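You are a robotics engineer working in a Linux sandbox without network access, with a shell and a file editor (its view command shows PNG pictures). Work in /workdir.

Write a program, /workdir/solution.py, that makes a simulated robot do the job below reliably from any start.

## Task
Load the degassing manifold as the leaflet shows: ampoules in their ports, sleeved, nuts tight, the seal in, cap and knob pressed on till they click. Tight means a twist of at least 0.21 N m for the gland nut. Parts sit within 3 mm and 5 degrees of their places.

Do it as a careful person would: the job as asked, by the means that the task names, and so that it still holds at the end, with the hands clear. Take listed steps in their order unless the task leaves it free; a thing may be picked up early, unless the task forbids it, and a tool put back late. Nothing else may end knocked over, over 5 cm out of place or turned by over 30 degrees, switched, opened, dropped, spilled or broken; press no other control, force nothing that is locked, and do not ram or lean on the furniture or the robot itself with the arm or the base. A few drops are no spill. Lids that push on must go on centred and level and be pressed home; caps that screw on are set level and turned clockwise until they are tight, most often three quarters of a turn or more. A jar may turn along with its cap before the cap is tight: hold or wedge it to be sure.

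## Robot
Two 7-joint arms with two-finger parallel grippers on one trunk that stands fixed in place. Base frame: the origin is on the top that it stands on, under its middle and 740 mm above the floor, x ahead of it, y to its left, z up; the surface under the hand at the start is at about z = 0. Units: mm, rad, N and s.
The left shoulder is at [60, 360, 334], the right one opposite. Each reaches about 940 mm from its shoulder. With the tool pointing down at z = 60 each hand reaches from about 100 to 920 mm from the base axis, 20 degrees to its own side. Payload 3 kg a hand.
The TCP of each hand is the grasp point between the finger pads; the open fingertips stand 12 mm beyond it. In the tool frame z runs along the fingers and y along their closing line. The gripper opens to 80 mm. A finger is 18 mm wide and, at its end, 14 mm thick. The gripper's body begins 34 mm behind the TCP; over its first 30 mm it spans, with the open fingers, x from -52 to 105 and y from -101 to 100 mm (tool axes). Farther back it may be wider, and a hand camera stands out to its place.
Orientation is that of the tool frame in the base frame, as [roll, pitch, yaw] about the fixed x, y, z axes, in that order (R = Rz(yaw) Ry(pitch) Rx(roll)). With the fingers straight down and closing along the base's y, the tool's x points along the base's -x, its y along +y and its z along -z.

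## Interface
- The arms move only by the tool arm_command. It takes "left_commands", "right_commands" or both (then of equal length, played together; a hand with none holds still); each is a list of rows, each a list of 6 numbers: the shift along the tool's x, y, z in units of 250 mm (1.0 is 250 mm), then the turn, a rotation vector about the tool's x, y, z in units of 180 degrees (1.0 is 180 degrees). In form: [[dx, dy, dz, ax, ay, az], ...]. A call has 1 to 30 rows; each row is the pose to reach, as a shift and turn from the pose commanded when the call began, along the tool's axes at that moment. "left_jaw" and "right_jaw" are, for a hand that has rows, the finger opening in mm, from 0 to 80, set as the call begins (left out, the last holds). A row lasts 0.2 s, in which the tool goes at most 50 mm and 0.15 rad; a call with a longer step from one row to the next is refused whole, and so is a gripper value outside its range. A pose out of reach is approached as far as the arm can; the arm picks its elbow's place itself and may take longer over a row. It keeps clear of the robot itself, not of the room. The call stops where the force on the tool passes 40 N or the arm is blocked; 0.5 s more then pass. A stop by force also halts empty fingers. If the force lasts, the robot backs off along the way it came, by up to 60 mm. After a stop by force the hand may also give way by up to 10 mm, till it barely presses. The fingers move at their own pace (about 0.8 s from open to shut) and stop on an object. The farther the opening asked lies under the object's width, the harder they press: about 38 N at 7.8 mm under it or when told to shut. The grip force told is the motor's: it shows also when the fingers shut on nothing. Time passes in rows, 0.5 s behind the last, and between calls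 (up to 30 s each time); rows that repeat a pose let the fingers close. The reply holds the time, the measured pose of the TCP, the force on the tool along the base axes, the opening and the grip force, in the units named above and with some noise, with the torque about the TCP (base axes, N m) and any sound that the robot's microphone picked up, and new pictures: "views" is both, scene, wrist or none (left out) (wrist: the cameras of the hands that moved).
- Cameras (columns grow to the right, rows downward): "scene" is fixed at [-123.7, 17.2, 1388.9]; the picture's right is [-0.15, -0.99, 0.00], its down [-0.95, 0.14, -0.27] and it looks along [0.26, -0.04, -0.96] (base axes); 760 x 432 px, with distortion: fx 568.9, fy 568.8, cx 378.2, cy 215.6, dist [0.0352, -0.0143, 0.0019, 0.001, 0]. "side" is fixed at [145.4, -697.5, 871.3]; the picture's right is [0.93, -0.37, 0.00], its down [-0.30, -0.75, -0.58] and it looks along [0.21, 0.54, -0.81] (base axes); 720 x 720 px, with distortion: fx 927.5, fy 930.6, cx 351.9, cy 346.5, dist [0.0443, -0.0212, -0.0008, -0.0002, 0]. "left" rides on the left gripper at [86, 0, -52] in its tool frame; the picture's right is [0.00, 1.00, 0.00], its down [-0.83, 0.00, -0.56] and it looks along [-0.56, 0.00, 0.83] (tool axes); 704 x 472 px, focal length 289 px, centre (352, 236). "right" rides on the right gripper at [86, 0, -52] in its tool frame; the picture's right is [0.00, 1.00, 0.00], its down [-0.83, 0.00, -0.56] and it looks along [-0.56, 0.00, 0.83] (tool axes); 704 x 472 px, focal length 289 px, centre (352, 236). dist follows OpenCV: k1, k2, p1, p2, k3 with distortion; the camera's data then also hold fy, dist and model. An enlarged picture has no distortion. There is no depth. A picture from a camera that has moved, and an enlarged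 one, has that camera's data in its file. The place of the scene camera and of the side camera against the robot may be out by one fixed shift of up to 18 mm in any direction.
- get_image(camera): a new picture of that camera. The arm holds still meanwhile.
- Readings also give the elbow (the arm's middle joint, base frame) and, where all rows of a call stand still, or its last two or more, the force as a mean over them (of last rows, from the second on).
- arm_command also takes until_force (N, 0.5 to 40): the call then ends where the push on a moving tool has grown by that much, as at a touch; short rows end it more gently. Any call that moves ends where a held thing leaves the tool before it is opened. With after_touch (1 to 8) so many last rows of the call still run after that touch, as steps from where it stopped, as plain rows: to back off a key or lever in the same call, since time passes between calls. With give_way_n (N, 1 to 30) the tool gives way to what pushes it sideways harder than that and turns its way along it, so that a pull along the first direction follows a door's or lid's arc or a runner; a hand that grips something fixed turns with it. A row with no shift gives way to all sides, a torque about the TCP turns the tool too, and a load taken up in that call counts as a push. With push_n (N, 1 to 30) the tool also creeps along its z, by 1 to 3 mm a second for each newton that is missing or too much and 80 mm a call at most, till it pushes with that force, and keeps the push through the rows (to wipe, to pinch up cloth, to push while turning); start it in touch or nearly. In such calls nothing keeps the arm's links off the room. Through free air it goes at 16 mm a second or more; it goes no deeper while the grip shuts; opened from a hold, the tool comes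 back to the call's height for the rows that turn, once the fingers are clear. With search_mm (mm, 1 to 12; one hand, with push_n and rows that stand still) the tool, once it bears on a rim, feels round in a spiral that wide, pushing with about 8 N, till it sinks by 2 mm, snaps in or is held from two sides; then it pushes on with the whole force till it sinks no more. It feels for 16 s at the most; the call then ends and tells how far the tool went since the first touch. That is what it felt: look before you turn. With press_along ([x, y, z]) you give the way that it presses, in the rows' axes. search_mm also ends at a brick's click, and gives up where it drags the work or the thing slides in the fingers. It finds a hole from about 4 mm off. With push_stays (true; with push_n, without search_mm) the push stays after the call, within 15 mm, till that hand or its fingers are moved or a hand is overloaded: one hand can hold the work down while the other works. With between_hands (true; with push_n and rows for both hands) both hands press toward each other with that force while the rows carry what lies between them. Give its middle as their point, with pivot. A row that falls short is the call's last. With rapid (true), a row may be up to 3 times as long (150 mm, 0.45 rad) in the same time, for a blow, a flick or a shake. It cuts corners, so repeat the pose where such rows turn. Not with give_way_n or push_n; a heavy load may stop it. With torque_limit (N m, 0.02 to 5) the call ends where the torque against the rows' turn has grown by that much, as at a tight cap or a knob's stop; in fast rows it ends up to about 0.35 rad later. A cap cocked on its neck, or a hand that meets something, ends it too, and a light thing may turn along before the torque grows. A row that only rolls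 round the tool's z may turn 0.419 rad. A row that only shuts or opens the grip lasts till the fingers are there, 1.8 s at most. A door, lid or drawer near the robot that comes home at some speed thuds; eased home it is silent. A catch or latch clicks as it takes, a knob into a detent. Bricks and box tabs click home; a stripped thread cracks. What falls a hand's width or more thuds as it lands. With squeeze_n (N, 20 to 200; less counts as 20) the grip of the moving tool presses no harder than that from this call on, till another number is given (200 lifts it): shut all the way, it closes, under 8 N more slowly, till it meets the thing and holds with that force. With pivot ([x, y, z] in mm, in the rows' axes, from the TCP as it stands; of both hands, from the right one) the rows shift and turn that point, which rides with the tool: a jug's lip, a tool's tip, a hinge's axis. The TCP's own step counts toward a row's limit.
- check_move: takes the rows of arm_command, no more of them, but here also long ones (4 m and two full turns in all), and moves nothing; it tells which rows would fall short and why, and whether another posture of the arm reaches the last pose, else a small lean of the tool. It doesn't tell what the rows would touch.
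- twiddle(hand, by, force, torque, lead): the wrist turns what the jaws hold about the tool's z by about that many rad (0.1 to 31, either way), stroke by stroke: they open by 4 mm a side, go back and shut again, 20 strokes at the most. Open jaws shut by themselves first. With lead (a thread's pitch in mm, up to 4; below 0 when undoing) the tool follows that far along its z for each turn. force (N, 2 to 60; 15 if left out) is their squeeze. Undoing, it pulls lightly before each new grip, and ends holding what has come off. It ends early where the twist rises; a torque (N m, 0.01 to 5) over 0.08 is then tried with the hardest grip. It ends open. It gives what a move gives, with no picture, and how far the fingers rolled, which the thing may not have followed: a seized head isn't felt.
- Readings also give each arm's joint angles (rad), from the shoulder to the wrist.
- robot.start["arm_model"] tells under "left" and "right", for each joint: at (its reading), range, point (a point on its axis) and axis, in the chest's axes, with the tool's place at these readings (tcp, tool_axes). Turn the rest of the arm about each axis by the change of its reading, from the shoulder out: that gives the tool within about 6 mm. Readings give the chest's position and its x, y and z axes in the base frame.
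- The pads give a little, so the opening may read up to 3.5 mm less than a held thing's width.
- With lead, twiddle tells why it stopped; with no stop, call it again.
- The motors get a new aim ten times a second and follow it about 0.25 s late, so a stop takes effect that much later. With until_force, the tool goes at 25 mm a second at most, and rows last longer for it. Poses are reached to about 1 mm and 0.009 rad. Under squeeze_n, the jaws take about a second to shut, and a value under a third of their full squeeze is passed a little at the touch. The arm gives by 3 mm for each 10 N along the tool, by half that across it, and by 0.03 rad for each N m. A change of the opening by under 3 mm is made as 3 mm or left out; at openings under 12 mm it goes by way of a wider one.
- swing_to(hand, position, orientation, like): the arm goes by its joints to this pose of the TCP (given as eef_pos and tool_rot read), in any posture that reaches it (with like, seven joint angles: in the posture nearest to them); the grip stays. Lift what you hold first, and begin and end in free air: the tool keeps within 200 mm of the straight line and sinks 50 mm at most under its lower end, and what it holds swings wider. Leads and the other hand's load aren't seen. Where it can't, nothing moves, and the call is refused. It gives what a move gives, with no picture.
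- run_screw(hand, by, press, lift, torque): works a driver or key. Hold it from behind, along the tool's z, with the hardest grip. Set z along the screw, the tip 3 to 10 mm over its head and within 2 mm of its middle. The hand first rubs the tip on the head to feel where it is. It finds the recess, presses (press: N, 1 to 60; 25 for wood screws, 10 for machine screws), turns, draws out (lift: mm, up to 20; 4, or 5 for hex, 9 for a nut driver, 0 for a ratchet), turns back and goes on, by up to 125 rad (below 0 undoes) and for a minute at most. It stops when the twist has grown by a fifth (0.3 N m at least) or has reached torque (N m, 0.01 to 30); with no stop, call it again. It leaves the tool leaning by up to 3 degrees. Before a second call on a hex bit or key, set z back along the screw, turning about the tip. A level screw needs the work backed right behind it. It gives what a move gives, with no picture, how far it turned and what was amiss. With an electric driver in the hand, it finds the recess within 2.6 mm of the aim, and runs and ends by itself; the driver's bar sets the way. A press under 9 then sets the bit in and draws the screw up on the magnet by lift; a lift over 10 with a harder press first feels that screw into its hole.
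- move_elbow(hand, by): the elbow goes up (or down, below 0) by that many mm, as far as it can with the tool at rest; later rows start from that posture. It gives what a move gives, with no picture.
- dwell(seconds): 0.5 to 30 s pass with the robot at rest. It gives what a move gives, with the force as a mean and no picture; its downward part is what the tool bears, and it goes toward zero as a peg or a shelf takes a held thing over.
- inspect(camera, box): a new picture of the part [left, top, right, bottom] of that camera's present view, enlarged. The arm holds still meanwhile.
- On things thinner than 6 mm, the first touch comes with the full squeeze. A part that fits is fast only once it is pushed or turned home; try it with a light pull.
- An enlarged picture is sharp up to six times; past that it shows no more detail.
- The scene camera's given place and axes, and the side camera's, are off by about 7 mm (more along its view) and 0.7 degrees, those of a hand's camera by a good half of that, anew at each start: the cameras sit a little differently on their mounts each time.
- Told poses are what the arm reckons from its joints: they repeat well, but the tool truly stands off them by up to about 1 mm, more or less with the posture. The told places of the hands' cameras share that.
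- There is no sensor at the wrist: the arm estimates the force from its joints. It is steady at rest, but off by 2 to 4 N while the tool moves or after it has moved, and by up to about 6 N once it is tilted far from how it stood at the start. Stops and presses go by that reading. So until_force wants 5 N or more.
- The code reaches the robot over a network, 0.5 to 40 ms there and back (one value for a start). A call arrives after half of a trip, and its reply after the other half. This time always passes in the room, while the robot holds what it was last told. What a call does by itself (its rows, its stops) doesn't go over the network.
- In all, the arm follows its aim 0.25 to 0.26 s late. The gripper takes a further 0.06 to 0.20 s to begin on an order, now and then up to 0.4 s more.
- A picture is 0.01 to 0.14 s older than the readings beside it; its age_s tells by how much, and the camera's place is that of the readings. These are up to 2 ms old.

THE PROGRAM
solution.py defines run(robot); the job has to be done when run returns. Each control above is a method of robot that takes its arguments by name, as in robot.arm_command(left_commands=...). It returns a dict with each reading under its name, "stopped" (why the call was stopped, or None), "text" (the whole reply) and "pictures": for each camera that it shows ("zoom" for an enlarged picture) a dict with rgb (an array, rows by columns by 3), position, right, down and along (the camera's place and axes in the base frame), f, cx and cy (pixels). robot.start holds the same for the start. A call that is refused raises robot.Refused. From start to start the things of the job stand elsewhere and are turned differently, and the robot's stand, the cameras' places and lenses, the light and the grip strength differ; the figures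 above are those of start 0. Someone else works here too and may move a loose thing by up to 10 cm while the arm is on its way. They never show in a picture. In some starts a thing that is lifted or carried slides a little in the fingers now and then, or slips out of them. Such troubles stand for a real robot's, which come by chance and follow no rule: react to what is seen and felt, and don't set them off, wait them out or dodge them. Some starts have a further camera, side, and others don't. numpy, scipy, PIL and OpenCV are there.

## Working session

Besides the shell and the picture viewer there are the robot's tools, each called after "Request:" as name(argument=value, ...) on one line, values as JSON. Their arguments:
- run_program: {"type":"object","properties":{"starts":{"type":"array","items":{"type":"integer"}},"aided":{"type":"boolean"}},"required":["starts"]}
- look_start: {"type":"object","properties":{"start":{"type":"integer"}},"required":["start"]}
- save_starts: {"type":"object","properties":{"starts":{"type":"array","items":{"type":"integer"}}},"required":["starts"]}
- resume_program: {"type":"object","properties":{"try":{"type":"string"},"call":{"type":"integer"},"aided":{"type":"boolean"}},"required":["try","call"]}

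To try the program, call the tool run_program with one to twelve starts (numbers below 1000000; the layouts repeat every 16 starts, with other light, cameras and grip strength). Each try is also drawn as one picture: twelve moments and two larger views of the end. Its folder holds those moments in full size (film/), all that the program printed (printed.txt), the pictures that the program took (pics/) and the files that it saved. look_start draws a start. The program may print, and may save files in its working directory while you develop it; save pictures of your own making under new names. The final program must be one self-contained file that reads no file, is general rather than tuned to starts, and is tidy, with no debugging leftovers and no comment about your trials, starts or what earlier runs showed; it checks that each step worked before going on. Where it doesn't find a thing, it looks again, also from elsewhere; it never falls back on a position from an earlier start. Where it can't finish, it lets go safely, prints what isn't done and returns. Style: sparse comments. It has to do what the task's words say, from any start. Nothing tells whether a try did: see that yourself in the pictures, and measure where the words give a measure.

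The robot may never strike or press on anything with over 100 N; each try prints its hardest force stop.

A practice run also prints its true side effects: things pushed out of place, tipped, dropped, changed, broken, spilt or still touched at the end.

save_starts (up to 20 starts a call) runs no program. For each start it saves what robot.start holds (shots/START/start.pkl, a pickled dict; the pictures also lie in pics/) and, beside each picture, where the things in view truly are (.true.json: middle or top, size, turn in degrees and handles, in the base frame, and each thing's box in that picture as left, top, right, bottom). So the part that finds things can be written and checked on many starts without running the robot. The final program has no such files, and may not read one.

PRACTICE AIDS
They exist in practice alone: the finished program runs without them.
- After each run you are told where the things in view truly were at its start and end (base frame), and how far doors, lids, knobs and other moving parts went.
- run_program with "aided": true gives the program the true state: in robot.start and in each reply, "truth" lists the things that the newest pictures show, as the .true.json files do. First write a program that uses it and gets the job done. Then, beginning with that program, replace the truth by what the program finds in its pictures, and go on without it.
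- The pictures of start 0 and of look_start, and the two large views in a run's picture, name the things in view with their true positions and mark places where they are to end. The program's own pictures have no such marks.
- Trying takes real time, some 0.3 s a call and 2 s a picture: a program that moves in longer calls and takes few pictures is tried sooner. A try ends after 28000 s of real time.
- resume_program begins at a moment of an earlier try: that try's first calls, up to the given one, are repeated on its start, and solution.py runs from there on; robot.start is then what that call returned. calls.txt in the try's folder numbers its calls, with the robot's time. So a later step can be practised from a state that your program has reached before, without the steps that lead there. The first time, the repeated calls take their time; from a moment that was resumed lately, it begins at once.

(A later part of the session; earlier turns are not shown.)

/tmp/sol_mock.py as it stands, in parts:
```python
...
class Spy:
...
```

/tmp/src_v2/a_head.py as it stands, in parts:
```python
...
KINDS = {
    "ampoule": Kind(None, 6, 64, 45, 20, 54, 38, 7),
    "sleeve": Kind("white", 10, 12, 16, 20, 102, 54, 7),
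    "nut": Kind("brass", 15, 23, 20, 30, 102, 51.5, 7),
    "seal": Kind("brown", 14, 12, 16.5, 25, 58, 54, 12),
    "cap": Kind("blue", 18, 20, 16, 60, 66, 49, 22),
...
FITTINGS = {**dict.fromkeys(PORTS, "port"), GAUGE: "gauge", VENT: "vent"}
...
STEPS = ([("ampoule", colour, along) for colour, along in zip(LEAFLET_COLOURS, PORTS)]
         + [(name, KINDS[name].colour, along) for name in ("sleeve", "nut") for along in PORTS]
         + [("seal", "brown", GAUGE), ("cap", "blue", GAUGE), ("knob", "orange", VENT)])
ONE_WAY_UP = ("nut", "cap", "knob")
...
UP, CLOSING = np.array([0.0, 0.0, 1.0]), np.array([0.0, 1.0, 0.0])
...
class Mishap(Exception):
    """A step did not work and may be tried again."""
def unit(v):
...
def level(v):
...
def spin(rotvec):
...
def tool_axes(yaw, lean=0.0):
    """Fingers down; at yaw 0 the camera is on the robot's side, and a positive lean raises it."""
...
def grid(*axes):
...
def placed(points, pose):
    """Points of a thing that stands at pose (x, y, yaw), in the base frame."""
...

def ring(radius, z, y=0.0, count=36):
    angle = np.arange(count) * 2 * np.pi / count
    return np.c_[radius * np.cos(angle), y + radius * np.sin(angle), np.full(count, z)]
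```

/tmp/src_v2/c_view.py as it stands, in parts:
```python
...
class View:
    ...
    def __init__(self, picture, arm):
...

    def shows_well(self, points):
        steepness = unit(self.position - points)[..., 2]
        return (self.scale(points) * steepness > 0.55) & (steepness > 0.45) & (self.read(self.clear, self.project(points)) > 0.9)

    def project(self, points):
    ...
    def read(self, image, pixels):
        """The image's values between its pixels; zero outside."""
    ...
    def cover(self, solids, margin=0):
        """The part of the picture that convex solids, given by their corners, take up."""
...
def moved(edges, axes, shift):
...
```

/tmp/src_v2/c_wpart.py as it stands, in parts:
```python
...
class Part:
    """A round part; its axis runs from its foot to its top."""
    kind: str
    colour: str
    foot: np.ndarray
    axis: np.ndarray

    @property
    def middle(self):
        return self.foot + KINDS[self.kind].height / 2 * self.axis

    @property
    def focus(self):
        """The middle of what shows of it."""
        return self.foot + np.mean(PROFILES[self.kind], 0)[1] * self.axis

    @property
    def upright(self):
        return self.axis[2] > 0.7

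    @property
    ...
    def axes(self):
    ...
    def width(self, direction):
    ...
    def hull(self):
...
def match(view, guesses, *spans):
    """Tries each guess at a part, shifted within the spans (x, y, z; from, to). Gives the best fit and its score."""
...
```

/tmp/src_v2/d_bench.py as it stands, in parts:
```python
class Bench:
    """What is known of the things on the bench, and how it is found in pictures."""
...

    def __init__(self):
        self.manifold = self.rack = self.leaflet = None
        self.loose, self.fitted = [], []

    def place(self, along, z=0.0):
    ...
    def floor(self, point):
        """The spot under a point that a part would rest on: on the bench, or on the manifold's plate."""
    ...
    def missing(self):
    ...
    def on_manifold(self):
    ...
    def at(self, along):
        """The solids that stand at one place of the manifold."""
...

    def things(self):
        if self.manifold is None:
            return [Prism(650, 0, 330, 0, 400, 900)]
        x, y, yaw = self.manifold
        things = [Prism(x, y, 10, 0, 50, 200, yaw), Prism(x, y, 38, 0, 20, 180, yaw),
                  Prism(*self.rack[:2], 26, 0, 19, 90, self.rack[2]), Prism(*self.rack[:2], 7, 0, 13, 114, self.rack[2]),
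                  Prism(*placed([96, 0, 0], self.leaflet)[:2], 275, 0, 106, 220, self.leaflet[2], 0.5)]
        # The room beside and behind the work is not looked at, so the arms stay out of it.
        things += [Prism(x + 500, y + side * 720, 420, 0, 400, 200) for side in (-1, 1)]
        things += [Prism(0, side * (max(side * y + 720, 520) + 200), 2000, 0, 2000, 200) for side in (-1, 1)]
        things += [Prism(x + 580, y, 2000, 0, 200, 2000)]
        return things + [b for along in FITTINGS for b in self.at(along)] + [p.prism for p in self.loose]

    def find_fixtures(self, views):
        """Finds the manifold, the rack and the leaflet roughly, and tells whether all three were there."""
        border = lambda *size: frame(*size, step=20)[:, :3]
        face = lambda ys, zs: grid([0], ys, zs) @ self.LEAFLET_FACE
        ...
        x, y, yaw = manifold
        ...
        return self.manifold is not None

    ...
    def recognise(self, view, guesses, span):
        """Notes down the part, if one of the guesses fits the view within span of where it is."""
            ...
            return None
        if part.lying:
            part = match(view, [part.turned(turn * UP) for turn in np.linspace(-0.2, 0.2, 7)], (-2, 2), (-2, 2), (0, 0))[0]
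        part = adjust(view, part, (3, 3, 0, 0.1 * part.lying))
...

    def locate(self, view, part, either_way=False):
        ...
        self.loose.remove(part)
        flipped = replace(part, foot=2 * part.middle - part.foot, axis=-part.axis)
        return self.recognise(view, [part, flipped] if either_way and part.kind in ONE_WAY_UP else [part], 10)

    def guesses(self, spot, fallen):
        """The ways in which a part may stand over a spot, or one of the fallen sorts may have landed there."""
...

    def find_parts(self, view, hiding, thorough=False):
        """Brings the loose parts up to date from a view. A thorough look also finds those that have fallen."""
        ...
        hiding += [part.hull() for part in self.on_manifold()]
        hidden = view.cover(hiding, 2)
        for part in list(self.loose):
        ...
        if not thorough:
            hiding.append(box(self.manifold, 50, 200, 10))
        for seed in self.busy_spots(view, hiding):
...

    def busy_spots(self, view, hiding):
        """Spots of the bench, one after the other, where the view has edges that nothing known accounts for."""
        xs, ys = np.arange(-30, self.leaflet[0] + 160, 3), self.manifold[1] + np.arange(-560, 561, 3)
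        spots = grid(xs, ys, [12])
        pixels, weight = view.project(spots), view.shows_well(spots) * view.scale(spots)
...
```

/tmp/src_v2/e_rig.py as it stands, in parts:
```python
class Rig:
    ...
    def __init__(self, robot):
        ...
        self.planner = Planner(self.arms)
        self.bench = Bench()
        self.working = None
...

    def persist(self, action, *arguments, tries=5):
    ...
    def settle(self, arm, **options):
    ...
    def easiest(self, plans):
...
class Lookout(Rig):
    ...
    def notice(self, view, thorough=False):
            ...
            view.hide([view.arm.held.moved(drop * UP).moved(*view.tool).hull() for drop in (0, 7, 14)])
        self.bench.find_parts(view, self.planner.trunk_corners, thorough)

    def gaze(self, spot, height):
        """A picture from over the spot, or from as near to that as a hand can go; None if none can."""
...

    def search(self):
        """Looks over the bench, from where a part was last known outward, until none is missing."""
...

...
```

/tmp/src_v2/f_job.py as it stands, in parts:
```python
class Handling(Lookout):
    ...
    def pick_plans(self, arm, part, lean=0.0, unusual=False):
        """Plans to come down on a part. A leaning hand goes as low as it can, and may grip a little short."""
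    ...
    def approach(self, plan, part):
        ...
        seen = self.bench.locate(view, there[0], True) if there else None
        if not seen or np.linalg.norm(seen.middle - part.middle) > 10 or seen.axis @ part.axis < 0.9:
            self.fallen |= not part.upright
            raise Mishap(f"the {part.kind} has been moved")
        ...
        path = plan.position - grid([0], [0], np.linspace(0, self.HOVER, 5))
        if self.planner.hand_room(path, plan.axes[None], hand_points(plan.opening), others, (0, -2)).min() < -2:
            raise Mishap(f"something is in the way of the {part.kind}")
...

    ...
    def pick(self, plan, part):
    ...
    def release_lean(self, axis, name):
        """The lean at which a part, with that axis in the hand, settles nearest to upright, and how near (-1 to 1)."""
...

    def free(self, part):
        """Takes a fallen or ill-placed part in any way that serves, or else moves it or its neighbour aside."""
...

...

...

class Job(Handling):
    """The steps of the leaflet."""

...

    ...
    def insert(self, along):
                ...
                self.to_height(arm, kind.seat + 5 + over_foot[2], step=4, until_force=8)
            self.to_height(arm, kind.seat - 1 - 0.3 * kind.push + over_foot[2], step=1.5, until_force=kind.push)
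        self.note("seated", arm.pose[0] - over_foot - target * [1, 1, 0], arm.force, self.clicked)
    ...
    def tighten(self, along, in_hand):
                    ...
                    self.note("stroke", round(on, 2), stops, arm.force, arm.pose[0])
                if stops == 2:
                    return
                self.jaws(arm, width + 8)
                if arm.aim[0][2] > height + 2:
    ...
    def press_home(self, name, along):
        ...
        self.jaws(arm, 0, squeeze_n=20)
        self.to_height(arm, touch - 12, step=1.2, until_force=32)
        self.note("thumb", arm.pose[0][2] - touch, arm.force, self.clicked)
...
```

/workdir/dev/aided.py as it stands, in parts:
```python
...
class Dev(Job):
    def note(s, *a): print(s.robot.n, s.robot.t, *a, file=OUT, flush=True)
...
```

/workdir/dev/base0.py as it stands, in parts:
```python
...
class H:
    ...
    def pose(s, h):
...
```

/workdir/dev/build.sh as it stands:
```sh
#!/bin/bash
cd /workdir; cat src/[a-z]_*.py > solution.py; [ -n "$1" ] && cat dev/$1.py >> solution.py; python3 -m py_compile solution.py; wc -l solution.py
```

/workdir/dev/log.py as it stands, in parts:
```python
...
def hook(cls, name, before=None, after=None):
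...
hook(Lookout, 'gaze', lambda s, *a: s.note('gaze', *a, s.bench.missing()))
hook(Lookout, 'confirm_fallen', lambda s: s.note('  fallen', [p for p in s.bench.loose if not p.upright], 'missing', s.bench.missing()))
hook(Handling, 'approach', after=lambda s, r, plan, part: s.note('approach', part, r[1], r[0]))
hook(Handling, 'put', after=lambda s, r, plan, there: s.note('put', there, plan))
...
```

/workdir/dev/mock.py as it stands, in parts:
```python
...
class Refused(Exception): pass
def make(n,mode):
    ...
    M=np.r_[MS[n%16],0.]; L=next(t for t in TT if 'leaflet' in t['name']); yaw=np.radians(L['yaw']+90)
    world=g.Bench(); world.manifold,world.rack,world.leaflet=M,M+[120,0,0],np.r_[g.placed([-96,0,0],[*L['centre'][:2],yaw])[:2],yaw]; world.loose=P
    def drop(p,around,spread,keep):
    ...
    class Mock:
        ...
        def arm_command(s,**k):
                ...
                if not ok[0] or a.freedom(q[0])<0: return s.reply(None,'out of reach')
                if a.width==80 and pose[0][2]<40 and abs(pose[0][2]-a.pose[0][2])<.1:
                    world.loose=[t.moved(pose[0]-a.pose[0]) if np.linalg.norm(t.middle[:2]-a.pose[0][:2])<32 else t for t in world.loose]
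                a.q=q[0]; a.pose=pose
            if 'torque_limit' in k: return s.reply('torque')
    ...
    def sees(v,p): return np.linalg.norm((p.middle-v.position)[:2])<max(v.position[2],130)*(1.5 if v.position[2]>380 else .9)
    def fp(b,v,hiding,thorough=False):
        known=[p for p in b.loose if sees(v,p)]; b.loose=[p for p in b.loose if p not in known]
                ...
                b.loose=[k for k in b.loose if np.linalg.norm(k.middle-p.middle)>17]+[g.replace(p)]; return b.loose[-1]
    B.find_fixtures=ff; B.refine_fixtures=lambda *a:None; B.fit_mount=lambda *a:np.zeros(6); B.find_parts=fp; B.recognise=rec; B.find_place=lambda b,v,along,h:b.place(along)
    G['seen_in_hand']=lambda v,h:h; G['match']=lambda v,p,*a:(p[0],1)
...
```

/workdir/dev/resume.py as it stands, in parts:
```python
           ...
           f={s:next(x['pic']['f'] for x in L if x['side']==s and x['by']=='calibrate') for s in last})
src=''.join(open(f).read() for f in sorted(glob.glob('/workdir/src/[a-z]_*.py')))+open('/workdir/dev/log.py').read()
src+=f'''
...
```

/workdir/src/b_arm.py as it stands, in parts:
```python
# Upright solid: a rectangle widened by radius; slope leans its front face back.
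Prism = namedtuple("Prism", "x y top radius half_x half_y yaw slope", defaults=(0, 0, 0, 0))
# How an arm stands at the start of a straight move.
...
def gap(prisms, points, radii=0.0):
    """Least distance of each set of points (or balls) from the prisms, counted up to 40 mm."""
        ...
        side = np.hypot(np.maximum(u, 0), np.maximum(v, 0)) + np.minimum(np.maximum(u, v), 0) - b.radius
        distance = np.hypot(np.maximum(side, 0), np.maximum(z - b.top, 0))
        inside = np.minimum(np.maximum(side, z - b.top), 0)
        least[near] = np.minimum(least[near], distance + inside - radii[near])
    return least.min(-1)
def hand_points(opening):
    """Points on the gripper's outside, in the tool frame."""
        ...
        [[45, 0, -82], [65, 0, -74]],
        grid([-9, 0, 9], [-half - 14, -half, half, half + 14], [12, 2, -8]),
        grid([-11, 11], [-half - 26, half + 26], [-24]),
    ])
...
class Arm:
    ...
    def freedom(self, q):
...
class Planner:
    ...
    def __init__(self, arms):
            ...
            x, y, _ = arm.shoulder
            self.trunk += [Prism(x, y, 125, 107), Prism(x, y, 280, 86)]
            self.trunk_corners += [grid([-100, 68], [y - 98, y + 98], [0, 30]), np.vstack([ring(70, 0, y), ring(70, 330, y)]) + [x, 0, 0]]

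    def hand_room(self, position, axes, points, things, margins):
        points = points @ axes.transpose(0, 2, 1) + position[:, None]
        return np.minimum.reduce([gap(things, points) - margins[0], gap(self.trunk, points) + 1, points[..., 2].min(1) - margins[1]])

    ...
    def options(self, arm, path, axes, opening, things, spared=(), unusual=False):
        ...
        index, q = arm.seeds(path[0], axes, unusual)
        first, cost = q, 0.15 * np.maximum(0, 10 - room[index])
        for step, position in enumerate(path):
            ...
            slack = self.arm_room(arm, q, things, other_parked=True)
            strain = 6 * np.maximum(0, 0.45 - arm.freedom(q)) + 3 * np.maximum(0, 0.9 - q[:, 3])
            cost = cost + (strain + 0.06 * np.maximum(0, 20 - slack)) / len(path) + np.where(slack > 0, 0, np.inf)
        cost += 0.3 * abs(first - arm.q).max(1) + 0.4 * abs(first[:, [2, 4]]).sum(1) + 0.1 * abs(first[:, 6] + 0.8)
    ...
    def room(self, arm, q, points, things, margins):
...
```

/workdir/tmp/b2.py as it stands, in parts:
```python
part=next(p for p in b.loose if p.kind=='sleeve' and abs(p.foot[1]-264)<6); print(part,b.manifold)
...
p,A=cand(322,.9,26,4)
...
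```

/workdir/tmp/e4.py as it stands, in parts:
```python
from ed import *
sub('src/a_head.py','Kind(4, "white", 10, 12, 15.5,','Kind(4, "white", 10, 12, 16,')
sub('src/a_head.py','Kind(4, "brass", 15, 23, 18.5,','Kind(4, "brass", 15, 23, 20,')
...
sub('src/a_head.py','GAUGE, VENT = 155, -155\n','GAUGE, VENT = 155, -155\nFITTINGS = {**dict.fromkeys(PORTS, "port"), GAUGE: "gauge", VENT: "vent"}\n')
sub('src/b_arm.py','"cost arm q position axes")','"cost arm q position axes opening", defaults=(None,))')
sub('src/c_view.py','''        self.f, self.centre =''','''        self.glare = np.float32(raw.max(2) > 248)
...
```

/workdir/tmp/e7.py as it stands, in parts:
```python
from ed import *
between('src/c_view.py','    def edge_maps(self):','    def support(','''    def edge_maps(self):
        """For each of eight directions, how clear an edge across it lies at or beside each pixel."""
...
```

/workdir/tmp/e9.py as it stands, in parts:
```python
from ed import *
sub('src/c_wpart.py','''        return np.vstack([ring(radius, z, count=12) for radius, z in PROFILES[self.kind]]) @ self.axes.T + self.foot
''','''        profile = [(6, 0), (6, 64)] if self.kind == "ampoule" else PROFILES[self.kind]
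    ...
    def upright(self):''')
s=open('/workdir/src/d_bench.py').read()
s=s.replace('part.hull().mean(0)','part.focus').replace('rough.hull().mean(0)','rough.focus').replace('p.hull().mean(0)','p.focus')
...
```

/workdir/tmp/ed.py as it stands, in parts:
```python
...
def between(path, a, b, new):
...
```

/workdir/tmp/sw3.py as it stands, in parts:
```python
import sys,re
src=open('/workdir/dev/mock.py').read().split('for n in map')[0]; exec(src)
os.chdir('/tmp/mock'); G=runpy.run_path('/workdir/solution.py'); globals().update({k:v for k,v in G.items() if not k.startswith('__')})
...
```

```bash
cd /workdir && python3 tmp/ko2.py | sed 's/ | /\n/g' > tmp/ko2.txt; wc -l tmp/ko2.txt; tail -9 tmp/ko2.txt; head -n -9 tmp/ko2.txt | sort -k3 -n | sed 's/  */ /g' | paste - - - | head -50
```

```text
128 tmp/ko2.txt
102.6 dir -40 z 76 [ 9 54 12] 80
100.7 dir -41 z 76 [ 9 54 12] 80
98.9 dir -41 z 76 [ 9 54 12] 80
102.6 dir -40 z 79 [ 9 54 12] 80
105.7 dir -46 z 76 [ 9 40 12] 80
106.5 dir -61 z 122 [ 94  13 -52] 80
104.4 dir -60 z 122 [ 94  13 -52] 80
109.7 dir -60 z 125 [ 94  13 -52] 80
104.1 dir -63 z 121 [ 94  13 -52] 80
104.5 dir -70 z 147 [ 0 0 12] 0	105.1 dir -70 z 126 [ 9 0 12] 0	105.1 dir -70 z 36 [ 9 0 12] 0
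105.1 dir -70 z 66 [ 9 0 12] 0	105.1 dir -70 z 96 [ 9 0 12] 0	84.6 dir -70 z 26 [ 9 0 -8] 0
106.2 dir -68 z 127 [ 94 -13 -52] 0	106.0 dir -67 z 126 [ 94 -13 -52] 0	100.7 dir -66 z 31 [ 9 -14 12] 0
104.2 dir -66 z 128 [ 94 13 -52] 0	104.7 dir -65 z 30 [ 9 -14 12] 0	106.5 dir -65 z 125 [ 94 -13 -52] 0
106.7 dir -63 z 122 [ 94 -13 -52] 0	100.6 dir -62 z 31 [ 9 -14 12] 0	99.6 dir -62 z 30 [ 9 -14 12] 0
105.4 dir -61 z 128 [ 94 13 -52] 0	98.5 dir -61 z 29 [ 9 -14 12] 0	105.0 dir -60 z 28 [ 9 0 12] 0
98.9 dir -60 z 27 [ 9 -14 2] 0	106.5 dir -59 z 131 [ 94 13 -52] 0	107.8 dir -59 z 127 [ 94 -13 -52] 0
105.0 dir -58 z 46 [ 9 -14 12] 0	105.0 dir -58 z 75 [ 9 -14 12] 0	105.0 dir -58 z 76 [ 9 -14 12] 0
105.2 dir -58 z 48 [ 9 -14 12] 0	105.2 dir -58 z 78 [ 9 -14 12] 0	107.1 dir -58 z 138 [106 13 -70] 0
107.1 dir -58 z 141 [ 94 13 -52] 0	107.5 dir -58 z 45 [ 9 -14 12] 0	107.6 dir -57 z 126 [ 94 -13 -52] 0
106.2 dir -56 z 131 [ 94 13 -52] 0	107.2 dir -56 z 133 [ 94 13 -52] 0	106.4 dir -55 z 128 [ 94 13 -52] 0
103.8 dir -54 z 46 [ 9 0 12] 0	103.8 dir -54 z 75 [ 9 0 12] 0	103.8 dir -54 z 76 [ 9 0 12] 0
104.0 dir -54 z 48 [ 9 0 12] 0	104.0 dir -54 z 78 [ 9 0 12] 0	104.5 dir -54 z 147 [ 0 0 12] 0
105.1 dir -54 z 126 [ 9 0 12] 0	105.1 dir -54 z 36 [ 9 0 12] 0	105.1 dir -54 z 66 [ 9 0 12] 0
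105.1 dir -54 z 96 [ 9 0 12] 0	106.2 dir -54 z 128 [ 94 -13 -52] 0	106.4 dir -54 z 125 [ 94 -13 -52] 0
106.5 dir -54 z 127 [ 94 0 -52] 0	107.2 dir -54 z 130 [ 94 -13 -52] 0	107.2 dir -54 z 131 [ 94 -13 -52] 0
108.0 dir -54 z 138 [106 0 -70] 0	108.0 dir -54 z 141 [ 94 0 -52] 0	108.4 dir -54 z 126 [ 94 0 -52] 0
108.8 dir -54 z 45 [ 9 0 12] 0	84.6 dir -54 z 26 [ 9 0 -8] 0	97.9 dir -54 z 27 [9 0 2] 0
106.1 dir -53 z 131 [ 94 -13 -52] 0	106.5 dir -53 z 128 [ 94 -13 -52] 0	106.3 dir -52 z 131 [ 94 -13 -52] 0
107.3 dir -52 z 126 [ 94 13 -52] 0	107.3 dir -52 z 133 [ 94 -13 -52] 0	106.0 dir -51 z 131 [ 94 -13 -52] 0
106.5 dir -51 z 130 [ 94 -13 -52] 0	106.6 dir -51 z 138 [106 -13 -70] 0	106.6 dir -51 z 141 [ 94 -13 -52] 0
104.6 dir -50 z 46 [ 9 14 12] 0	104.6 dir -50 z 75 [ 9 14 12] 0	104.6 dir -50 z 76 [ 9 14 12] 0
104.8 dir -50 z 48 [ 9 14 12] 0	104.8 dir -50 z 78 [ 9 14 12] 0	106.0 dir -50 z 128 [ 94 -13 -52] 0
109.6 dir -50 z 45 [ 9 14 12] 0	104.6 dir -49 z 130 [ 94 -13 -52] 0	105.3 dir -49 z 28 [ 9 0 12] 0
106.8 dir -49 z 131 [ 94 -13 -52] 0	107.3 dir -49 z 127 [ 94 13 -52] 0	105.3 dir -48 z 125 [ 94 -13 -52] 0
105.4 dir -48 z 128 [ 94 13 -52] 0	105.8 dir -48 z 128 [ 94 -13 -52] 0	106.5 dir -48 z 125 [ 94 13 -52] 0
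98.3 dir -48 z 27 [ 9 14 2] 0	100.8 dir -46 z 31 [ 9 14 12] 0	103.8 dir -46 z 29 [ 9 14 12] 0
105.7 dir -46 z 130 [ 94 13 -52] 0	99.8 dir -46 z 30 [ 9 14 12] 0	104.4 dir -45 z 128 [ 94 -13 -52] 0
105.6 dir -45 z 122 [ 94 13 -52] 0	105.7 dir -45 z 125 [ 94 13 -52] 0	106.8 dir -45 z 126 [ 94 13 -52] 0
105.3 dir -44 z 131 [ 94 13 -52] 0	105.6 dir -44 z 128 [ 94 13 -52] 0	101.2 dir -43 z 31 [ 9 14 12] 0
105.2 dir -43 z 30 [ 9 14 12] 0	105.5 dir -43 z 125 [ 94 13 -52] 0	106.4 dir -43 z 127 [ 94 13 -52] 0
104.7 dir -42 z 125 [ 94 -13 -52] 0	106.8 dir -42 z 130 [ 94 13 -52] 0	104.0 dir -41 z 128 [ 94 -13 -52] 0
106.7 dir -41 z 126 [ 94 13 -52] 0	106.9 dir -41 z 131 [ 94 13 -52] 0	104.1 dir -40 z 138 [106 -13 -70] 0
104.1 dir -40 z 141 [ 94 -13 -52] 0	106.9 dir -40 z 127 [ 94 13 -52] 0	104.5 dir -35 z 147 [ 0 0 12] 0
105.1 dir -35 z 126 [ 9 0 12] 0	105.1 dir -35 z 36 [ 9 0 12] 0	105.1 dir -35 z 66 [ 9 0 12] 0
105.1 dir -35 z 96 [ 9 0 12] 0	84.6 dir -35 z 26 [ 9 0 -8] 0	99.7 dir -13 z 113 [ 18 94 -34] 0
99.7 dir -13 z 58 [ 18 94 -34] 0	99.7 dir -13 z 83 [ 18 94 -34] 0	100.0 dir -7 z 110 [ 18 94 -34] 0
100.0 dir -7 z 55 [ 18 94 -34] 0	100.0 dir -7 z 80 [ 18 94 -34] 0	100.1 dir -5 z 109 [ 18 94 -34] 0
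100.1 dir -5 z 54 [ 18 94 -34] 0	100.1 dir -5 z 79 [ 18 94 -34] 0	103.3 dir -5 z 106 [ 18 94 -34] 0
103.3 dir -5 z 76 [ 18 94 -34] 0	100.1 dir -2 z 51 [ 18 94 -34] 0	
```

```bash
cd /workdir && python3 - <<'E'
import sys; sys.path.insert(0,'tmp'); from ed import *
sub('src/b_arm.py','''# Upright solid: a rectangle widened by radius; slope leans its front face back.
Prism = namedtuple("Prism", "x y top radius half_x half_y yaw slope", defaults=(0, 0, 0, 0))''','''# Upright solid: a rectangle widened by radius; slope leans its front face back.
Prism = namedtuple("Prism", "x y top radius half_x half_y yaw slope bottom", defaults=(0, 0, 0, 0, -999))''')
sub('src/b_arm.py','''        distance = np.hypot(np.maximum(side, 0), np.maximum(z - b.top, 0))
        inside = np.minimum(np.maximum(side, z - b.top), 0)
''','''        end = np.maximum(z - b.top, b.bottom - z)
        distance = np.hypot(np.maximum(side, 0), np.maximum(end, 0))
        inside = np.minimum(np.maximum(side, end), 0)
''')
sub('src/b_arm.py','''        grid([-9, 0, 9], [-half - 14, -half, half, half + 14], [12, 2, -8]),
''','''        grid([-9, 0, 9], [-half, half], [12, 2, -8]),
        grid([-6, 6], [-half - 14, half + 14], [12]),
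        grid([-9, 0, 9], [-half - 14, half + 14], [8, -8]),
''')
sub('src/b_arm.py','''            self.trunk += [Prism(x, y, 125, 107), Prism(x, y, 280, 86)]
''','''            self.trunk += [Prism(x, y, 148, 105.5, bottom=28), Prism(x, y, 280, 86), Prism(-16, y, 30, 0, 84, 98)]
''')
sub('src/b_arm.py','''gap(self.trunk, points) + 1, ''','''gap(self.trunk, points), ''')
E
bash dev/build.sh log; cat > tmp/dr5.py <<'E'
import sys,os,time; sys.path.insert(0,'/workdir/dev'); os.chdir('/tmp')
from mock import *
G,m,w=make(10,'n'); g=types.SimpleNamespace(**G); UP=g.UP; grid=g.grid; spin=g.spin; hp=g.hand_points
job=g.Job(g.Spy(m)); trunk=job.planner.trunk
things=[p for p in w.things()]; part=next(p for p in w.loose if abs(p.foot[1]-264)<2 and p.kind=='sleeve'); print(part.foot)
others=[b for b in things if b!=part.prism and all(abs(b.x-x)>1.2 or b.radius<9 for x in (97,))]
R=[]
for lean in (.9,.95,1.0):
    for tilt in (-.09,-.06,-.03,0):
      for opening,off in ((80,20),(80,26),(80,27.5)):
        for short in (0,2,4,6):
          yaws=np.radians(np.arange(280,335,2.5)); axes=spin(np.outer(yaws,UP))@spin([-tilt,0,0])@g.tool_axes(0.,lean); pts=hp(opening)
          z=1.5-(pts@axes[0].T)[:,2].min()
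          ty=g.level(axes[:,:,1]); ty=ty*np.sign(ty[:,:1])
          pos=part.foot*[1,1,0]+z*UP-short*g.unit(np.cross(ty,UP)*np.sign((np.cross(ty,UP)*axes[:,:,2]).sum(1,keepdims=True)))-off*ty
          P=pts@axes.transpose(0,2,1)+pos[:,None]; a,b=np.minimum(g.gap(trunk,P),g.gap(trunk,P+40*UP)),g.gap(others,P)
          i=np.minimum(a,b-1).argmax(); corner=(grid([-9],[-off-10,off+10],[12])@axes[0].T)[:,2].max()+z
          R.append((round(min(a[i],b[i]-1),1),lean,tilt,opening,off,short,round(np.degrees(yaws[i])),round(z,1),corner.round(1),round(a[i],1),round(b[i],1)))
for lim in (2,4.5,7,9):
    for r in sorted([r for r in R if r[8]<lim],reverse=True)[:5]: print('  ',lim,*r)
E
python3 tmp/dr5.py
```

```text
1598 solution.py
[129. 264.   0.]
   2 -0.3 0.9 0 80 27.5 6 325 16.0 1.5 -0.3 0.7
   2 -0.6 0.9 0 80 27.5 4 320 16.0 1.5 -0.6 1.1
   2 -0.8 0.9 0 80 26 4 320 16.0 1.5 -0.8 0.2
   2 -1.1 0.9 0 80 27.5 2 312 16.0 1.5 -1.1 0.1
   2 -1.3 0.9 0 80 26 6 322 16.0 1.5 0.6 -0.3
   4.5 -0.1 0.95 0 80 27.5 6 288 18.2 3.9 0.3 0.9
   4.5 -0.1 0.9 -0.03 80 27.5 6 322 17.2 3.8 0.8 0.9
   4.5 -0.3 0.9 0 80 27.5 6 325 16.0 1.5 -0.3 0.7
   4.5 -0.5 0.95 0 80 27.5 4 290 18.2 3.9 -0.1 0.5
   4.5 -0.5 0.9 -0.03 80 27.5 4 318 17.2 3.8 -0.1 0.5
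   7 0.3 0.95 -0.03 80 27.5 6 288 18.7 5.5 0.5 1.3
   7 0.3 0.9 -0.06 80 27.5 6 322 18.4 6.1 0.8 1.3
   7 -0.1 0.95 0 80 27.5 6 288 18.2 3.9 0.3 0.9
   7 -0.1 0.9 -0.03 80 27.5 6 322 17.2 3.8 0.8 0.9
   7 -0.1 0.9 -0.06 80 27.5 4 318 18.4 6.1 -0.1 0.9
   9 3.4 0.9 -0.09 80 27.5 6 310 19.5 8.5 3.5 4.4
   9 3.4 0.9 -0.09 80 26 6 310 19.5 8.3 3.5 4.4
   9 2.6 0.9 -0.09 80 20 6 312 19.5 7.8 3.1 3.6
   9 2.1 0.9 -0.09 80 26 4 308 19.5 8.3 2.1 4.4
   9 2.0 0.9 -0.09 80 27.5 4 308 19.5 8.5 2.0 4.4
```

```bash
cd /workdir && python3 - <<'E'
import sys; sys.path.insert(0,'tmp'); from ed import *
# planner
sub('src/b_arm.py','''        return np.minimum.reduce([gap(things, points) - margins[0], gap(self.trunk, points), points[..., 2].min(1) - margins[1]])
''','''        room, height = np.minimum(gap(things, points) - margins[0], gap(self.trunk, points)), points[..., 2].min(1) - margins[1]
        return np.where(height > 0, room, np.minimum(room, height))
''')
sub('src/b_arm.py','''0.15 * np.maximum(0, 10 - room[index])''','''4 / (room[index] + 1.5)''')
sub('src/b_arm.py','''            strain = 6 * np.maximum(0, 0.45 - arm.freedom(q)) + 3 * np.maximum(0, 0.9 - q[:, 3])
''','''            strain = np.maximum(0, np.c_[0.45 - arm.freedom(q), 0.9 - q[:, 3], 0.6 - abs(q[:, 5])]) @ [6, 3, 4]
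''')
# corner grips
between('src/f_job.py','    def free(self, part):','class Job','''    def corner_plans(self, arm, part):
        """Plans for a part in a tight corner: the wide-open hand stands to one side and draws the part in as it shuts."""
        spot, points, plans = self.bench.floor(part.middle), hand_points(80), []
        neighbours = [p.prism for p in self.bench.loose if p is not part]
        for lean, tilt, side in grid([0.6, 0.9, 0.95], [0, 0.09], [-1, 1]):
            axes = spin(np.outer(np.arange(96) * np.pi / 48, UP)) @ spin([side * tilt, 0, 0]) @ tool_axes(0, lean)
            across = side * level(axes[:, :, 1])
            aside = np.array([(35 - part.width(way) / 2) * way for way in across])
            low = spot - aside - 7 * axes[:, :, 2] * [1, 1, 0] + (1.5 - (points @ axes[0].T)[:, 2].min()) * UP
            clear = gap(neighbours, spot - np.linspace(0, 55, 6)[:, None] * across[:, None]) > KINDS[part.kind].radius
            if clear.any():
                plans += self.plans(arm, low[clear] + [[self.HOVER * UP], [0 * UP]], axes[clear], 80, [part.prism], True)
        return plans

    def free(self, part):
        """Takes a fallen or ill-placed part in any way that serves, or else takes away a neighbour of it."""
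        def cost(plan, lean):
            rise = self.release_lean(part.axis @ plan.axes, part.kind)[1]
            return plan.cost + (lean in self.UTMOST_LEANS) + (2 * lean ** 2 if part.upright else -20 * rise)

        choices = []
        for lean in (*self.LEANS, *self.UTMOST_LEANS):
            for arm in self.arms:
                plans = self.pick_plans(arm, part, lean) or self.pick_plans(arm, part, lean, True)
                choices += [plan._replace(cost=cost(plan, lean)) for plan in plans]
            if part.upright and choices and min(plan.cost for plan in choices) < 2 + 2 * lean ** 2:
                break
        choices = choices or [plan for arm in self.arms for plan in self.corner_plans(arm, part)]
        if choices:
            self.note("free", part, self.easiest(choices))
            return self.pick(self.easiest(choices), part)
        near = [p for p in self.bench.loose if p is not part and np.linalg.norm(p.middle - part.middle) < 75 and p.kind != "ampoule"]
        plans = [(plan.cost, plan, p) for p in near for arm in self.arms for plan in self.pick_plans(arm, p)[:1]]
        if plans:
            return self.pick(*min(plans, key=lambda choice: choice[0])[1:])
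        self.shunned, self.lost_at = [], part.middle
        self.look_again(part)
        raise Mishap(f"the {part.kind} is out of reach")


''')
sub('src/f_job.py','''        if not seen or np.linalg.norm(seen.middle - part.middle) > 10 or seen.axis @ part.axis < 0.9:
''','''        if seen and part.kind not in ONE_WAY_UP and seen.axis @ part.axis < 0:
            part = part.flipped
        if not seen or np.linalg.norm(seen.middle - part.middle) > 10 or seen.axis @ part.axis < 0.9:
''')
sub('src/f_job.py','''others, (0, -2)).min() < -2:''','''others, (-1, -4)).min() < -0.7:''')
sub('src/c_wpart.py','''    @property
    def prism(self):''','''    @property
    def flipped(self):
        return replace(self, foot=2 * self.middle - self.foot, axis=-self.axis)

    @property
    def prism(self):''')
sub('src/d_bench.py','''        flipped = replace(part, foot=2 * part.middle - part.foot, axis=-part.axis)
        return self.recognise(view, [part, flipped] if''','''        return self.recognise(view, [part, part.flipped] if''')
# press
sub('src/f_job.py','0.3 * kind.push','0.5 * kind.push')
sub('src/f_job.py','touch - 12, step=1.2','touch - 20, step=1.2')
sub('src/f_job.py','''                if stops == 2:
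                    return
''','''                if stops == 2:
                    return self.settle(arm)
''')
E
grep -n "def slide" -A8 src/e_rig.py | head -3; grep -n "lost_at\|\.fallen" src/*.py
```

```text
60:    def slide(self, arm, position, axes=None, step=30, rest=0, **options):
61-        start, start_axes = arm.aim
62-        axes = start_axes if axes is None else axes
src/e_rig.py:13:        self.lost_at = np.zeros(3)
src/e_rig.py:14:        self.clicked = self.fallen = False
src/e_rig.py:99:            arm.held, self.lost_at, self.fallen = None, arm.pose[0], True
src/e_rig.py:211:        self.lost_at = self.bench.place(0)
src/e_rig.py:262:        spots = np.vstack([self.lost_at + ring(70, 0, count=3), spots])
src/e_rig.py:263:        spots = [self.lost_at, *sorted(spots, key=lambda spot: np.linalg.norm((spot - self.lost_at)[:2]))]
src/e_rig.py:264:        for height, thorough in ((280, self.fallen), (215, True)):
src/e_rig.py:267:                    self.fallen = False
src/f_job.py:32:        arm, self.lost_at = plan.arm, part.middle
src/f_job.py:42:            self.fallen |= not part.upright
src/f_job.py:153:        self.shunned, self.lost_at = [], part.middle
src/f_job.py:338:        self.lost_at, self.fallen = spot, True
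```

```bash
cd /workdir && python3 - <<'E'
import sys; sys.path.insert(0,'tmp'); from ed import *
between('src/d_bench.py','    def things(self):','    def find_fixtures','''    def fixtures(self):
        x, y, yaw = self.manifold
        return [Prism(x, y, 10, 0, 50, 200, yaw), Prism(x, y, 38, 0, 20, 180, yaw),
                Prism(*self.rack[:2], 26, 0, 19, 90, self.rack[2]), Prism(*self.rack[:2], 7, 0, 13, 114, self.rack[2]),
                Prism(*placed([96, 0, 0], self.leaflet)[:2], 275, 0, 106, 220, self.leaflet[2], 0.5)]

    def things(self):
        if self.manifold is None:
            return [Prism(650, 0, 330, 0, 400, 900)]
        x, y, _ = self.manifold
        # The room beside and behind the work is not looked at, so the arms stay out of it.
        beyond = [Prism(x + 500, y + side * 720, 420, 0, 400, 200) for side in (-1, 1)]
        beyond += [Prism(0, side * (max(side * y + 720, 520) + 200), 2000, 0, 2000, 200) for side in (-1, 1)]
        beyond += [Prism(x + 580, y, 2000, 0, 200, 2000)]
        return self.fixtures() + beyond + [b for along in FITTINGS for b in self.at(along)] + [p.prism for p in self.loose]

    def extent(self, step):
        """The x and y values that the bench is searched over."""
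        return np.arange(-110, self.leaflet[0] + 160, step), self.manifold[1] + np.arange(-560, 561, step)

''')
sub('src/d_bench.py','''        if part.lying:
            part = match(view, [part.turned''','''        if part.kind != "ampoule" and gap(self.fixtures()[:-1], part.middle[None]) < 4:
            return None
        if part.lying:
            part = match(view, [part.turned''')
between('src/d_bench.py','    def find_parts','        hidden = view.cover(hiding, 2)','''    def solids(self):
        """The corners of what may hide a loose part."""
        leaflet = placed(grid([0, 190], [-210, 210], [0, 265]) @ self.LEAFLET_FACE, self.leaflet)
        rack = [block(self.rack, 18, 89, 25), block(self.rack, 12, 113, 5)]
        return [*self.trunk_corners, leaflet, *rack, block(self.manifold, 20, 180, 38), *(p.hull() for p in self.on_manifold())]

    def in_sight(self, view, spots, scale):
        hidden = np.maximum(view.cover(self.solids(), 2), cv2.dilate(1 - view.clear, np.ones((25, 25))))
        return view.shows_well(spots, scale) & (view.read(hidden, view.project(spots)) < 0.5)

    def find_parts(self, view, thorough=False):
        """Brings the loose parts up to date from a view. A thorough look also finds those that have fallen."""
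        hiding = self.solids()
''')
sub('src/d_bench.py','hiding.append(box(self.manifold, 50, 200, 10))','hiding.append(block(self.manifold, 50, 200, 10))')
sub('src/d_bench.py','''        xs, ys = np.arange(-30, self.leaflet[0] + 160, 3), self.manifold[1] + np.arange(-560, 561, 3)
''','''        xs, ys = self.extent(3)
''')
sub('src/d_bench.py','''    def __init__(self):
''','''    def __init__(self, trunk_corners):
        self.trunk_corners = trunk_corners
''')
sub('src/a_head.py','''def ring(''','''def block(pose, half_x, half_y, top):
    return placed(grid([-half_x, half_x], [-half_y, half_y], [0, top]), pose)


def ring(''')
sub('src/c_view.py','''    def shows_well(self, points):''','''    def shows_well(self, points, scale=0.55):''')
sub('src/c_view.py','steepness > 0.55) &','steepness > scale) &')
sub('src/e_rig.py','self.bench = Bench()','self.bench = Bench(self.planner.trunk_corners)')
sub('src/e_rig.py','self.bench.find_parts(view, self.planner.trunk_corners, thorough)','self.bench.find_parts(view, thorough)')
sub('src/e_rig.py','''        self.lost_at = self.bench.place(0)
''','''        self.lost_at = self.bench.place(0)
        self.persist(lambda attempt: self.comb(280, False, close))
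''')
between('src/e_rig.py','    def search(self):',None,'''    def comb(self, height, thorough, views=()):
        """Looks at what the views leave unseen, from where a part was last known outward, until none is missing."""
        spots, scale = grid(*self.bench.extent(20), [12]), 175 / height
        spots = spots[gap(self.bench.fixtures()[1:] + self.planner.trunk, spots[:, None] - 9 * UP) > 9]
        spots = spots[np.linalg.norm((spots - self.lost_at)[:, :2], axis=1).argsort()]
        for view in views:
            spots = spots[~self.bench.in_sight(view, spots, scale)]
        while len(spots) and self.bench.missing():
            apart = np.linalg.norm(spots - spots[0], axis=1)
            view = self.gaze(spots[apart < height - 140].mean(0), height)
            spots = spots[apart > (45 if view else 110)]
            if view:
                self.notice(view, thorough)
                spots = spots[~self.bench.in_sight(view, spots, scale)]
                for part in [p for p in self.bench.loose if not p.upright]:
                    self.look_again(part)

    def search(self):
        for height, thorough in ((280, self.fallen), (215, True)):
            if self.bench.missing():
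                self.comb(height, thorough)
        if self.bench.missing():
            raise Mishap("it cannot find the " + " or the ".join(name for name, _ in self.bench.missing()))
        self.fallen = False

    def look_again(self, part):
        """Takes a closer look at a part, and forgets it if it is not there."""
        view = self.gaze(part.middle, 190)
        if part in self.bench.loose:
            self.bench.loose.remove(part)
            if view:
                self.bench.recognise(view, self.bench.guesses(part.focus, [(part.kind, part.colour)]), 8)


''')
sub('dev/log.py','''hook(Lookout, 'confirm_fallen', lambda s: s.note('  fallen', [p for p in s.bench.loose if not p.upright], 'missing', s.bench.missing()))
''','''hook(Lookout, 'look_again', lambda s, p: s.note('  again', p, 'missing', s.bench.missing()))
''')
sub('dev/mock.py','world=g.Bench()','world=g.Bench([])')
sub('dev/mock.py','def fp(b,v,hiding,thorough=False)','def fp(b,v,thorough=False)')
sub('dev/mock.py','''B.find_fixtures=ff;''','''B.in_sight=lambda b,v,spots,scale: np.linalg.norm((spots-v.position)[:,:2],axis=1)<max(v.position[2],130)*(1.4 if v.position[2]>380 else .8)
    B.find_fixtures=ff;''')
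sub('dev/mock.py','''                if a.width==80 and pose[0][2]<40 and abs(pose[0][2]-a.pose[0][2])<.1:
                    world.loose=[t.moved(pose[0]-a.pose[0]) if np.linalg.norm(t.middle[:2]-a.pose[0][:2])<32 else t for t in world.loose]
''','')
E
bash dev/build.sh log; (python3 dev/mock.py n 0 1 2 3 4 5 6 7 > tmp/m1.txt 2>&1 &) ; python3 dev/mock.py n 10 8 9 11 12 13 14 15; sleep 20; cat tmp/m1.txt; grep -E "free|MISHAP" /tmp/mock/10/out.txt | cut -c1-220
```

```text
1616 solution.py
Not done: brown seal, blue cap, orange knob (its place is out of reach)
10 False sim 757 cpu 42 mishaps 13 gazes 0 free 9 sweep 0 events 0
8 True sim 649 cpu 19 mishaps 0 gazes 0 free 2 sweep 0 events 0
9 True sim 751 cpu 32 mishaps 1 gazes 0 free 7 sweep 0 events 0
11 True sim 589 cpu 14 mishaps 0 gazes 0 free 0 sweep 0 events 0
12 True sim 698 cpu 31 mishaps 0 gazes 0 free 5 sweep 0 events 0
13 True sim 582 cpu 13 mishaps 0 gazes 0 free 0 sweep 0 events 0
14 True sim 718 cpu 30 mishaps 0 gazes 0 free 6 sweep 0 events 0
15 True sim 625 cpu 18 mishaps 0 gazes 0 free 2 sweep 0 events 0
0 True sim 690 cpu 23 mishaps 0 gazes 0 free 4 sweep 0 events 0
1 True sim 698 cpu 28 mishaps 0 gazes 0 free 5 sweep 0 events 0
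21 21.1 MISHAP calibrate 0 there is no place to look from
34 38.2 free <brass nut [  33. -153.    0.] [0. 0. 1.]> <left cost 2.5 at [  33. -151.   71.] z [-0.   -0.3  -0.96] y [-1.  0.  0.] open 46.0>
51 62.0 free <white sleeve [ 97. 222.   0.] [0. 0. 1.]> <right cost 3.5 at [101. 220.  71.] z [-0.59  0.34 -0.73] y [0.5  0.87 0.  ] open 36.0>
69 88.5 free <brown seal [153. 465.   0.] [0. 0. 1.]> <left cost 4.3 at [156. 468.  71.] z [-0.55 -0.55 -0.62] y [-0.71  0.71  0.  ] open 56.0>
86 111.9 free <white sleeve [129. 264.   0.] [0. 0. 1.]> <right cost 2.6 at [112. 244.  75.] z [-0.43  0.66 -0.62] y [0.79 0.61 0.09] open 80>
222 267.8 free <white sleeve [357. 529.   0.] [0. 0. 1.]> <left cost 1.8 at [359. 530.  71.] z [-0.26 -0.15 -0.96] y [-0.5   0.87  0.  ] open 36.0>
260 315.3 free <white sleeve [410. 415.   0.] [0. 0. 1.]> <left cost 1.7 at [412. 415.  71.] z [-0.29  0.04 -0.96] y [0.13 0.99 0.  ] open 36.0>
413 459.8 free <brass nut [ 136. -120.    0.] [0. 0. 1.]> <left cost 1.1 at [ 137. -122.   71.] z [-0.11  0.27 -0.96] y [0.92 0.38 0.  ] open 46.0>
492 554.9 free <brass nut [ 186. -193.    0.] [0. 0. 1.]> <left cost 1.1 at [ 186. -193.   75.] z [ 0.  0. -1.] y [ 0.87 -0.5   0.  ] open 46.0>
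576 654.7 free <brass nut [ 233. -100.    0.] [0. 0. 1.]> <left cost 1.6 at [ 233. -100.   75.] z [ 0.  0. -1.] y [ 0.87 -0.5   0.  ] open 46.0>
660 754.2 MISHAP load 0 its place is out of reach
660 754.2 MISHAP load 1 its place is out of reach
660 754.2 MISHAP load 2 its place is out of reach
660 754.2 MISHAP load 3 its place is out of reach
660 754.2 MISHAP load 4 its place is out of reach
660 754.2 MISHAP load 5 its place is out of reach
660 754.2 MISHAP load 6 its place is out of reach
660 754.2 MISHAP load 7 its place is out of reach
660 754.2 MISHAP load 8 its place is out of reach
660 754.2 MISHAP load 9 its place is out of reach
660 754.2 MISHAP load 10 its place is out of reach
660 754.2 MISHAP load 11 its place is out of reach
```

```bash
cd /workdir && cat tmp/m1.txt; cat > tmp/pl.py <<'E'
import sys,os,time; sys.path.insert(0,'/workdir/dev'); os.chdir('/tmp')
from mock import *
for n in (10,2,9):
  G,m,w=make(n,'n'); g=types.SimpleNamespace(**G); UP=g.UP
  job=g.Job(g.Spy(m)); b=job.bench; b.manifold,b.rack,b.leaflet=w.manifold,w.rack,w.leaflet
  b.fitted=[g.Part(k,c,b.place(a,g.NUT_HOME if k=='nut' else g.KINDS[k].seat),UP) for k,c,a in g.STEPS[:12]]
  for name in ('seal','cap'):
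    kind=g.KINDS[name]; along=155; path=[b.place(along,z+kind.grip) for z in (kind.entry+26,kind.seat)]
    yaws=np.arange(72)*np.pi/36; axes=g.tool_axes(yaws); pts=g.hand_points(2*kind.radius+10); th=b.things(); ot=[t for t in th if t not in b.at(along)]
    r0=job.planner.hand_room(path[0][None],axes,pts,th,g.TRAVEL); r1=job.planner.hand_room(path[1][None],axes,pts,ot,g.WORK)
    print(n,name,[(int(round(np.degrees(y))),int(a),int(c)) for y,a,c in zip(yaws,r0,r1) if min(a,c)>-3])
    for arm in job.arms:
      for u in (False,True): print('   ',arm,u,[(round(p.cost,1),round(np.degrees(np.arctan2(-p.axes[0,1],p.axes[1,1])))) for p in job.plans(arm,path,axes,2*kind.radius+10,b.at(along),u)[:4]])
E
python3 tmp/pl.py
```

```text
0 True sim 690 cpu 23 mishaps 0 gazes 0 free 4 sweep 0 events 0
1 True sim 698 cpu 28 mishaps 0 gazes 0 free 5 sweep 0 events 0
Not done: green ampoule, red ampoule, yellow ampoule, blue ampoule, white sleeve, white sleeve, white sleeve, white sleeve, brass nut, brass nut, brass nut, brass nut, brown seal, blue cap, orange knob (it cannot find the sleeve)
2 False sim 1834 cpu 269 mishaps 8 gazes 344 free 0 sweep 0 events 0
3 True sim 640 cpu 16 mishaps 0 gazes 0 free 2 sweep 0 events 0
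4 True sim 664 cpu 20 mishaps 0 gazes 0 free 3 sweep 0 events 0
5 True sim 637 cpu 18 mishaps 0 gazes 0 free 3 sweep 0 events 0
6 True sim 595 cpu 15 mishaps 0 gazes 0 free 1 sweep 0 events 0
7 True sim 736 cpu 29 mishaps 0 gazes 0 free 7 sweep 0 events 0
10 seal [(40, 6, 1), (45, 0, 0), (130, -1, -1), (135, 6, 6), (140, 14, 14), (145, 13, 10), (150, 12, 6), (155, 10, 1), (160, 10, 0), (165, 9, 0), (170, 10, 0), (175, 10, 0), (180, 11, 0), (185, 10, 0), (190, 10, 0), (195, 9, 0), (200, 10, 0), (205, 10, 1), (210, 12, 6), (215, 13, 10), (220, 9, 9), (225, 0, 0), (310, -1, -1), (315, 6, 4)]
    left False []
    left True []
    right False []
    right True []
10 cap [(40, 10, 1), (45, 2, 0), (130, 0, -1), (135, 7, 6), (140, 14, 13), (145, 11, 9), (150, 9, 5), (155, 7, 0), (170, 6, -2), (180, 7, -1), (190, 6, -2), (205, 7, 0), (210, 9, 5), (215, 11, 9), (220, 10, 9), (225, 2, 0), (310, 0, -1), (315, 7, 4)]
    left False []
    left True []
    right False []
    right True []
2 seal [(20, 7, 0), (25, 10, 1), (30, 6, 6), (35, 0, 0), (110, -1, -1), (115, 6, 6), (120, 14, 14), (125, 18, 18), (130, 18, 18), (135, 18, 18), (140, 16, 14), (145, 13, 10), (150, 12, 6), (155, 10, 1), (160, 10, 0), (165, 9, 0), (170, 10, 0), (175, 10, 0), (180, 11, 0), (185, 10, 0), (190, 10, 0), (195, 9, 0), (200, 10, 0), (205, 10, 1), (210, 6, 6), (215, 0, 0), (290, -1, -1), (295, 6, 6), (300, 14, 10), (305, 7, 1)]
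    left False []
    left True []
    right False []
    right True [(np.float64(1.3), 125), (np.float64(1.3), 125), (np.float64(1.3), 130), (np.float64(1.3), 130)]
2 cap [(25, 7, 0), (30, 8, 5), (35, 2, 0), (110, 1, -1), (115, 8, 6), (120, 15, 13), (125, 23, 13), (130, 20, 13), (135, 17, 13), (140, 14, 13), (145, 11, 9), (150, 9, 5), (155, 7, 0), (170, 6, -2), (180, 7, -1), (190, 6, -2), (205, 7, 0), (210, 8, 5), (215, 2, 0), (290, 1, -1), (295, 8, 6), (300, 15, 9), (305, 13, 1)]
    left False []
    left True []
    right False []
    right True [(np.float64(1.4), 120), (np.float64(1.4), 120), (np.float64(1.4), 125), (np.float64(1.4), 125)]
9 seal [(0, 11, 0), (5, 10, 0), (10, 10, 0), (15, 9, 0), (20, 10, 0), (25, 10, 1), (30, 12, 6), (35, 13, 10), (40, 16, 14), (45, 18, 18), (50, 18, 18), (55, 18, 18), (60, 18, 18), (65, 18, 18), (70, 18, 18), (75, 18, 18), (80, 18, 18), (85, 18, 18), (90, 18, 18), (95, 18, 18), (100, 18, 18), (105, 18, 18), (110, 18, 18), (115, 18, 18), (120, 18, 18), (125, 18, 18), (130, 18, 18), (135, 18, 18), (140, 16, 14), (145, 13, 10), (150, 12, 6), (155, 10, 1), (160, 10, 0), (165, 9, 0), (170, 10, 0), (175, 10, 0), (180, 11, 0), (185, 10, 0), (190, 10, 0), (195, 9, 0), (200, 10, 0), (205, 10, 1), (210, 12, 6), (215, 13, 10), (220, 16, 14), (225, 18, 18), (230, 18, 18), (235, 18, 16), (240, 18, 13), (245, 18, 11), (250, 18, 10), (255, 18, 10), (260, 18, 11), (265, 18, 11), (270, 18, 11), (275, 18, 11), (280, 18, 11), (285, 18, 10), (290, 18, 10), (295, 18, 11), (300, 18, 13), (305, 18, 16), (310, 18, 18), (315, 18, 18), (320, 16, 14), (325, 13, 10), (330, 12, 6), (335, 10, 1), (340, 10, 0), (345, 9, 0), (350, 10, 0), (355, 10, 0)]
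    left False []
    left True [(np.float64(4.9), -135), (np.float64(4.9), -130), (np.float64(5.0), 85), (np.float64(5.0), 90)]
    right False []
    right True [(np.float64(2.4), 105), (np.float64(2.4), 110), (np.float64(2.4), 110), (np.float64(2.4), 105)]
9 cap [(0, 7, -1), (10, 6, -2), (25, 7, 0), (30, 9, 5), (35, 11, 9), (40, 14, 13), (45, 17, 13), (50, 20, 13), (55, 23, 13), (60, 26, 13), (65, 26, 13), (70, 26, 13), (75, 26, 13), (80, 26, 13), (85, 23, 13), (90, 22, 13), (95, 23, 13), (100, 24, 13), (105, 24, 13), (110, 22, 13), (115, 23, 13), (120, 24, 13), (125, 23, 13), (130, 20, 13), (135, 17, 13), (140, 14, 13), (145, 11, 9), (150, 9, 5), (155, 7, 0), (170, 6, -2), (180, 7, -1), (190, 6, -2), (205, 7, 0), (210, 9, 5), (215, 11, 9), (220, 14, 13), (225, 17, 13), (230, 20, 13), (235, 23, 13), (240, 26, 9), (245, 26, 6), (250, 26, 5), (255, 26, 5), (260, 26, 6), (265, 23, 6), (270, 22, 6), (275, 23, 6), (280, 24, 6), (285, 24, 5), (290, 22, 5), (295, 23, 6), (300, 24, 9), (305, 23, 13), (310, 20, 13), (315, 17, 13), (320, 14, 13), (325, 11, 9), (330, 9, 5), (335, 7, 0), (350, 6, -2)]
    left False []
    left True [(np.float64(5.1), 85), (np.float64(5.1), 90), (np.float64(5.1), 80), (np.float64(5.1), 95)]
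    right False []
    right True [(np.float64(2.5), 105), (np.float64(2.5), 110), (np.float64(2.5), 110), (np.float64(2.5), 105)]
```

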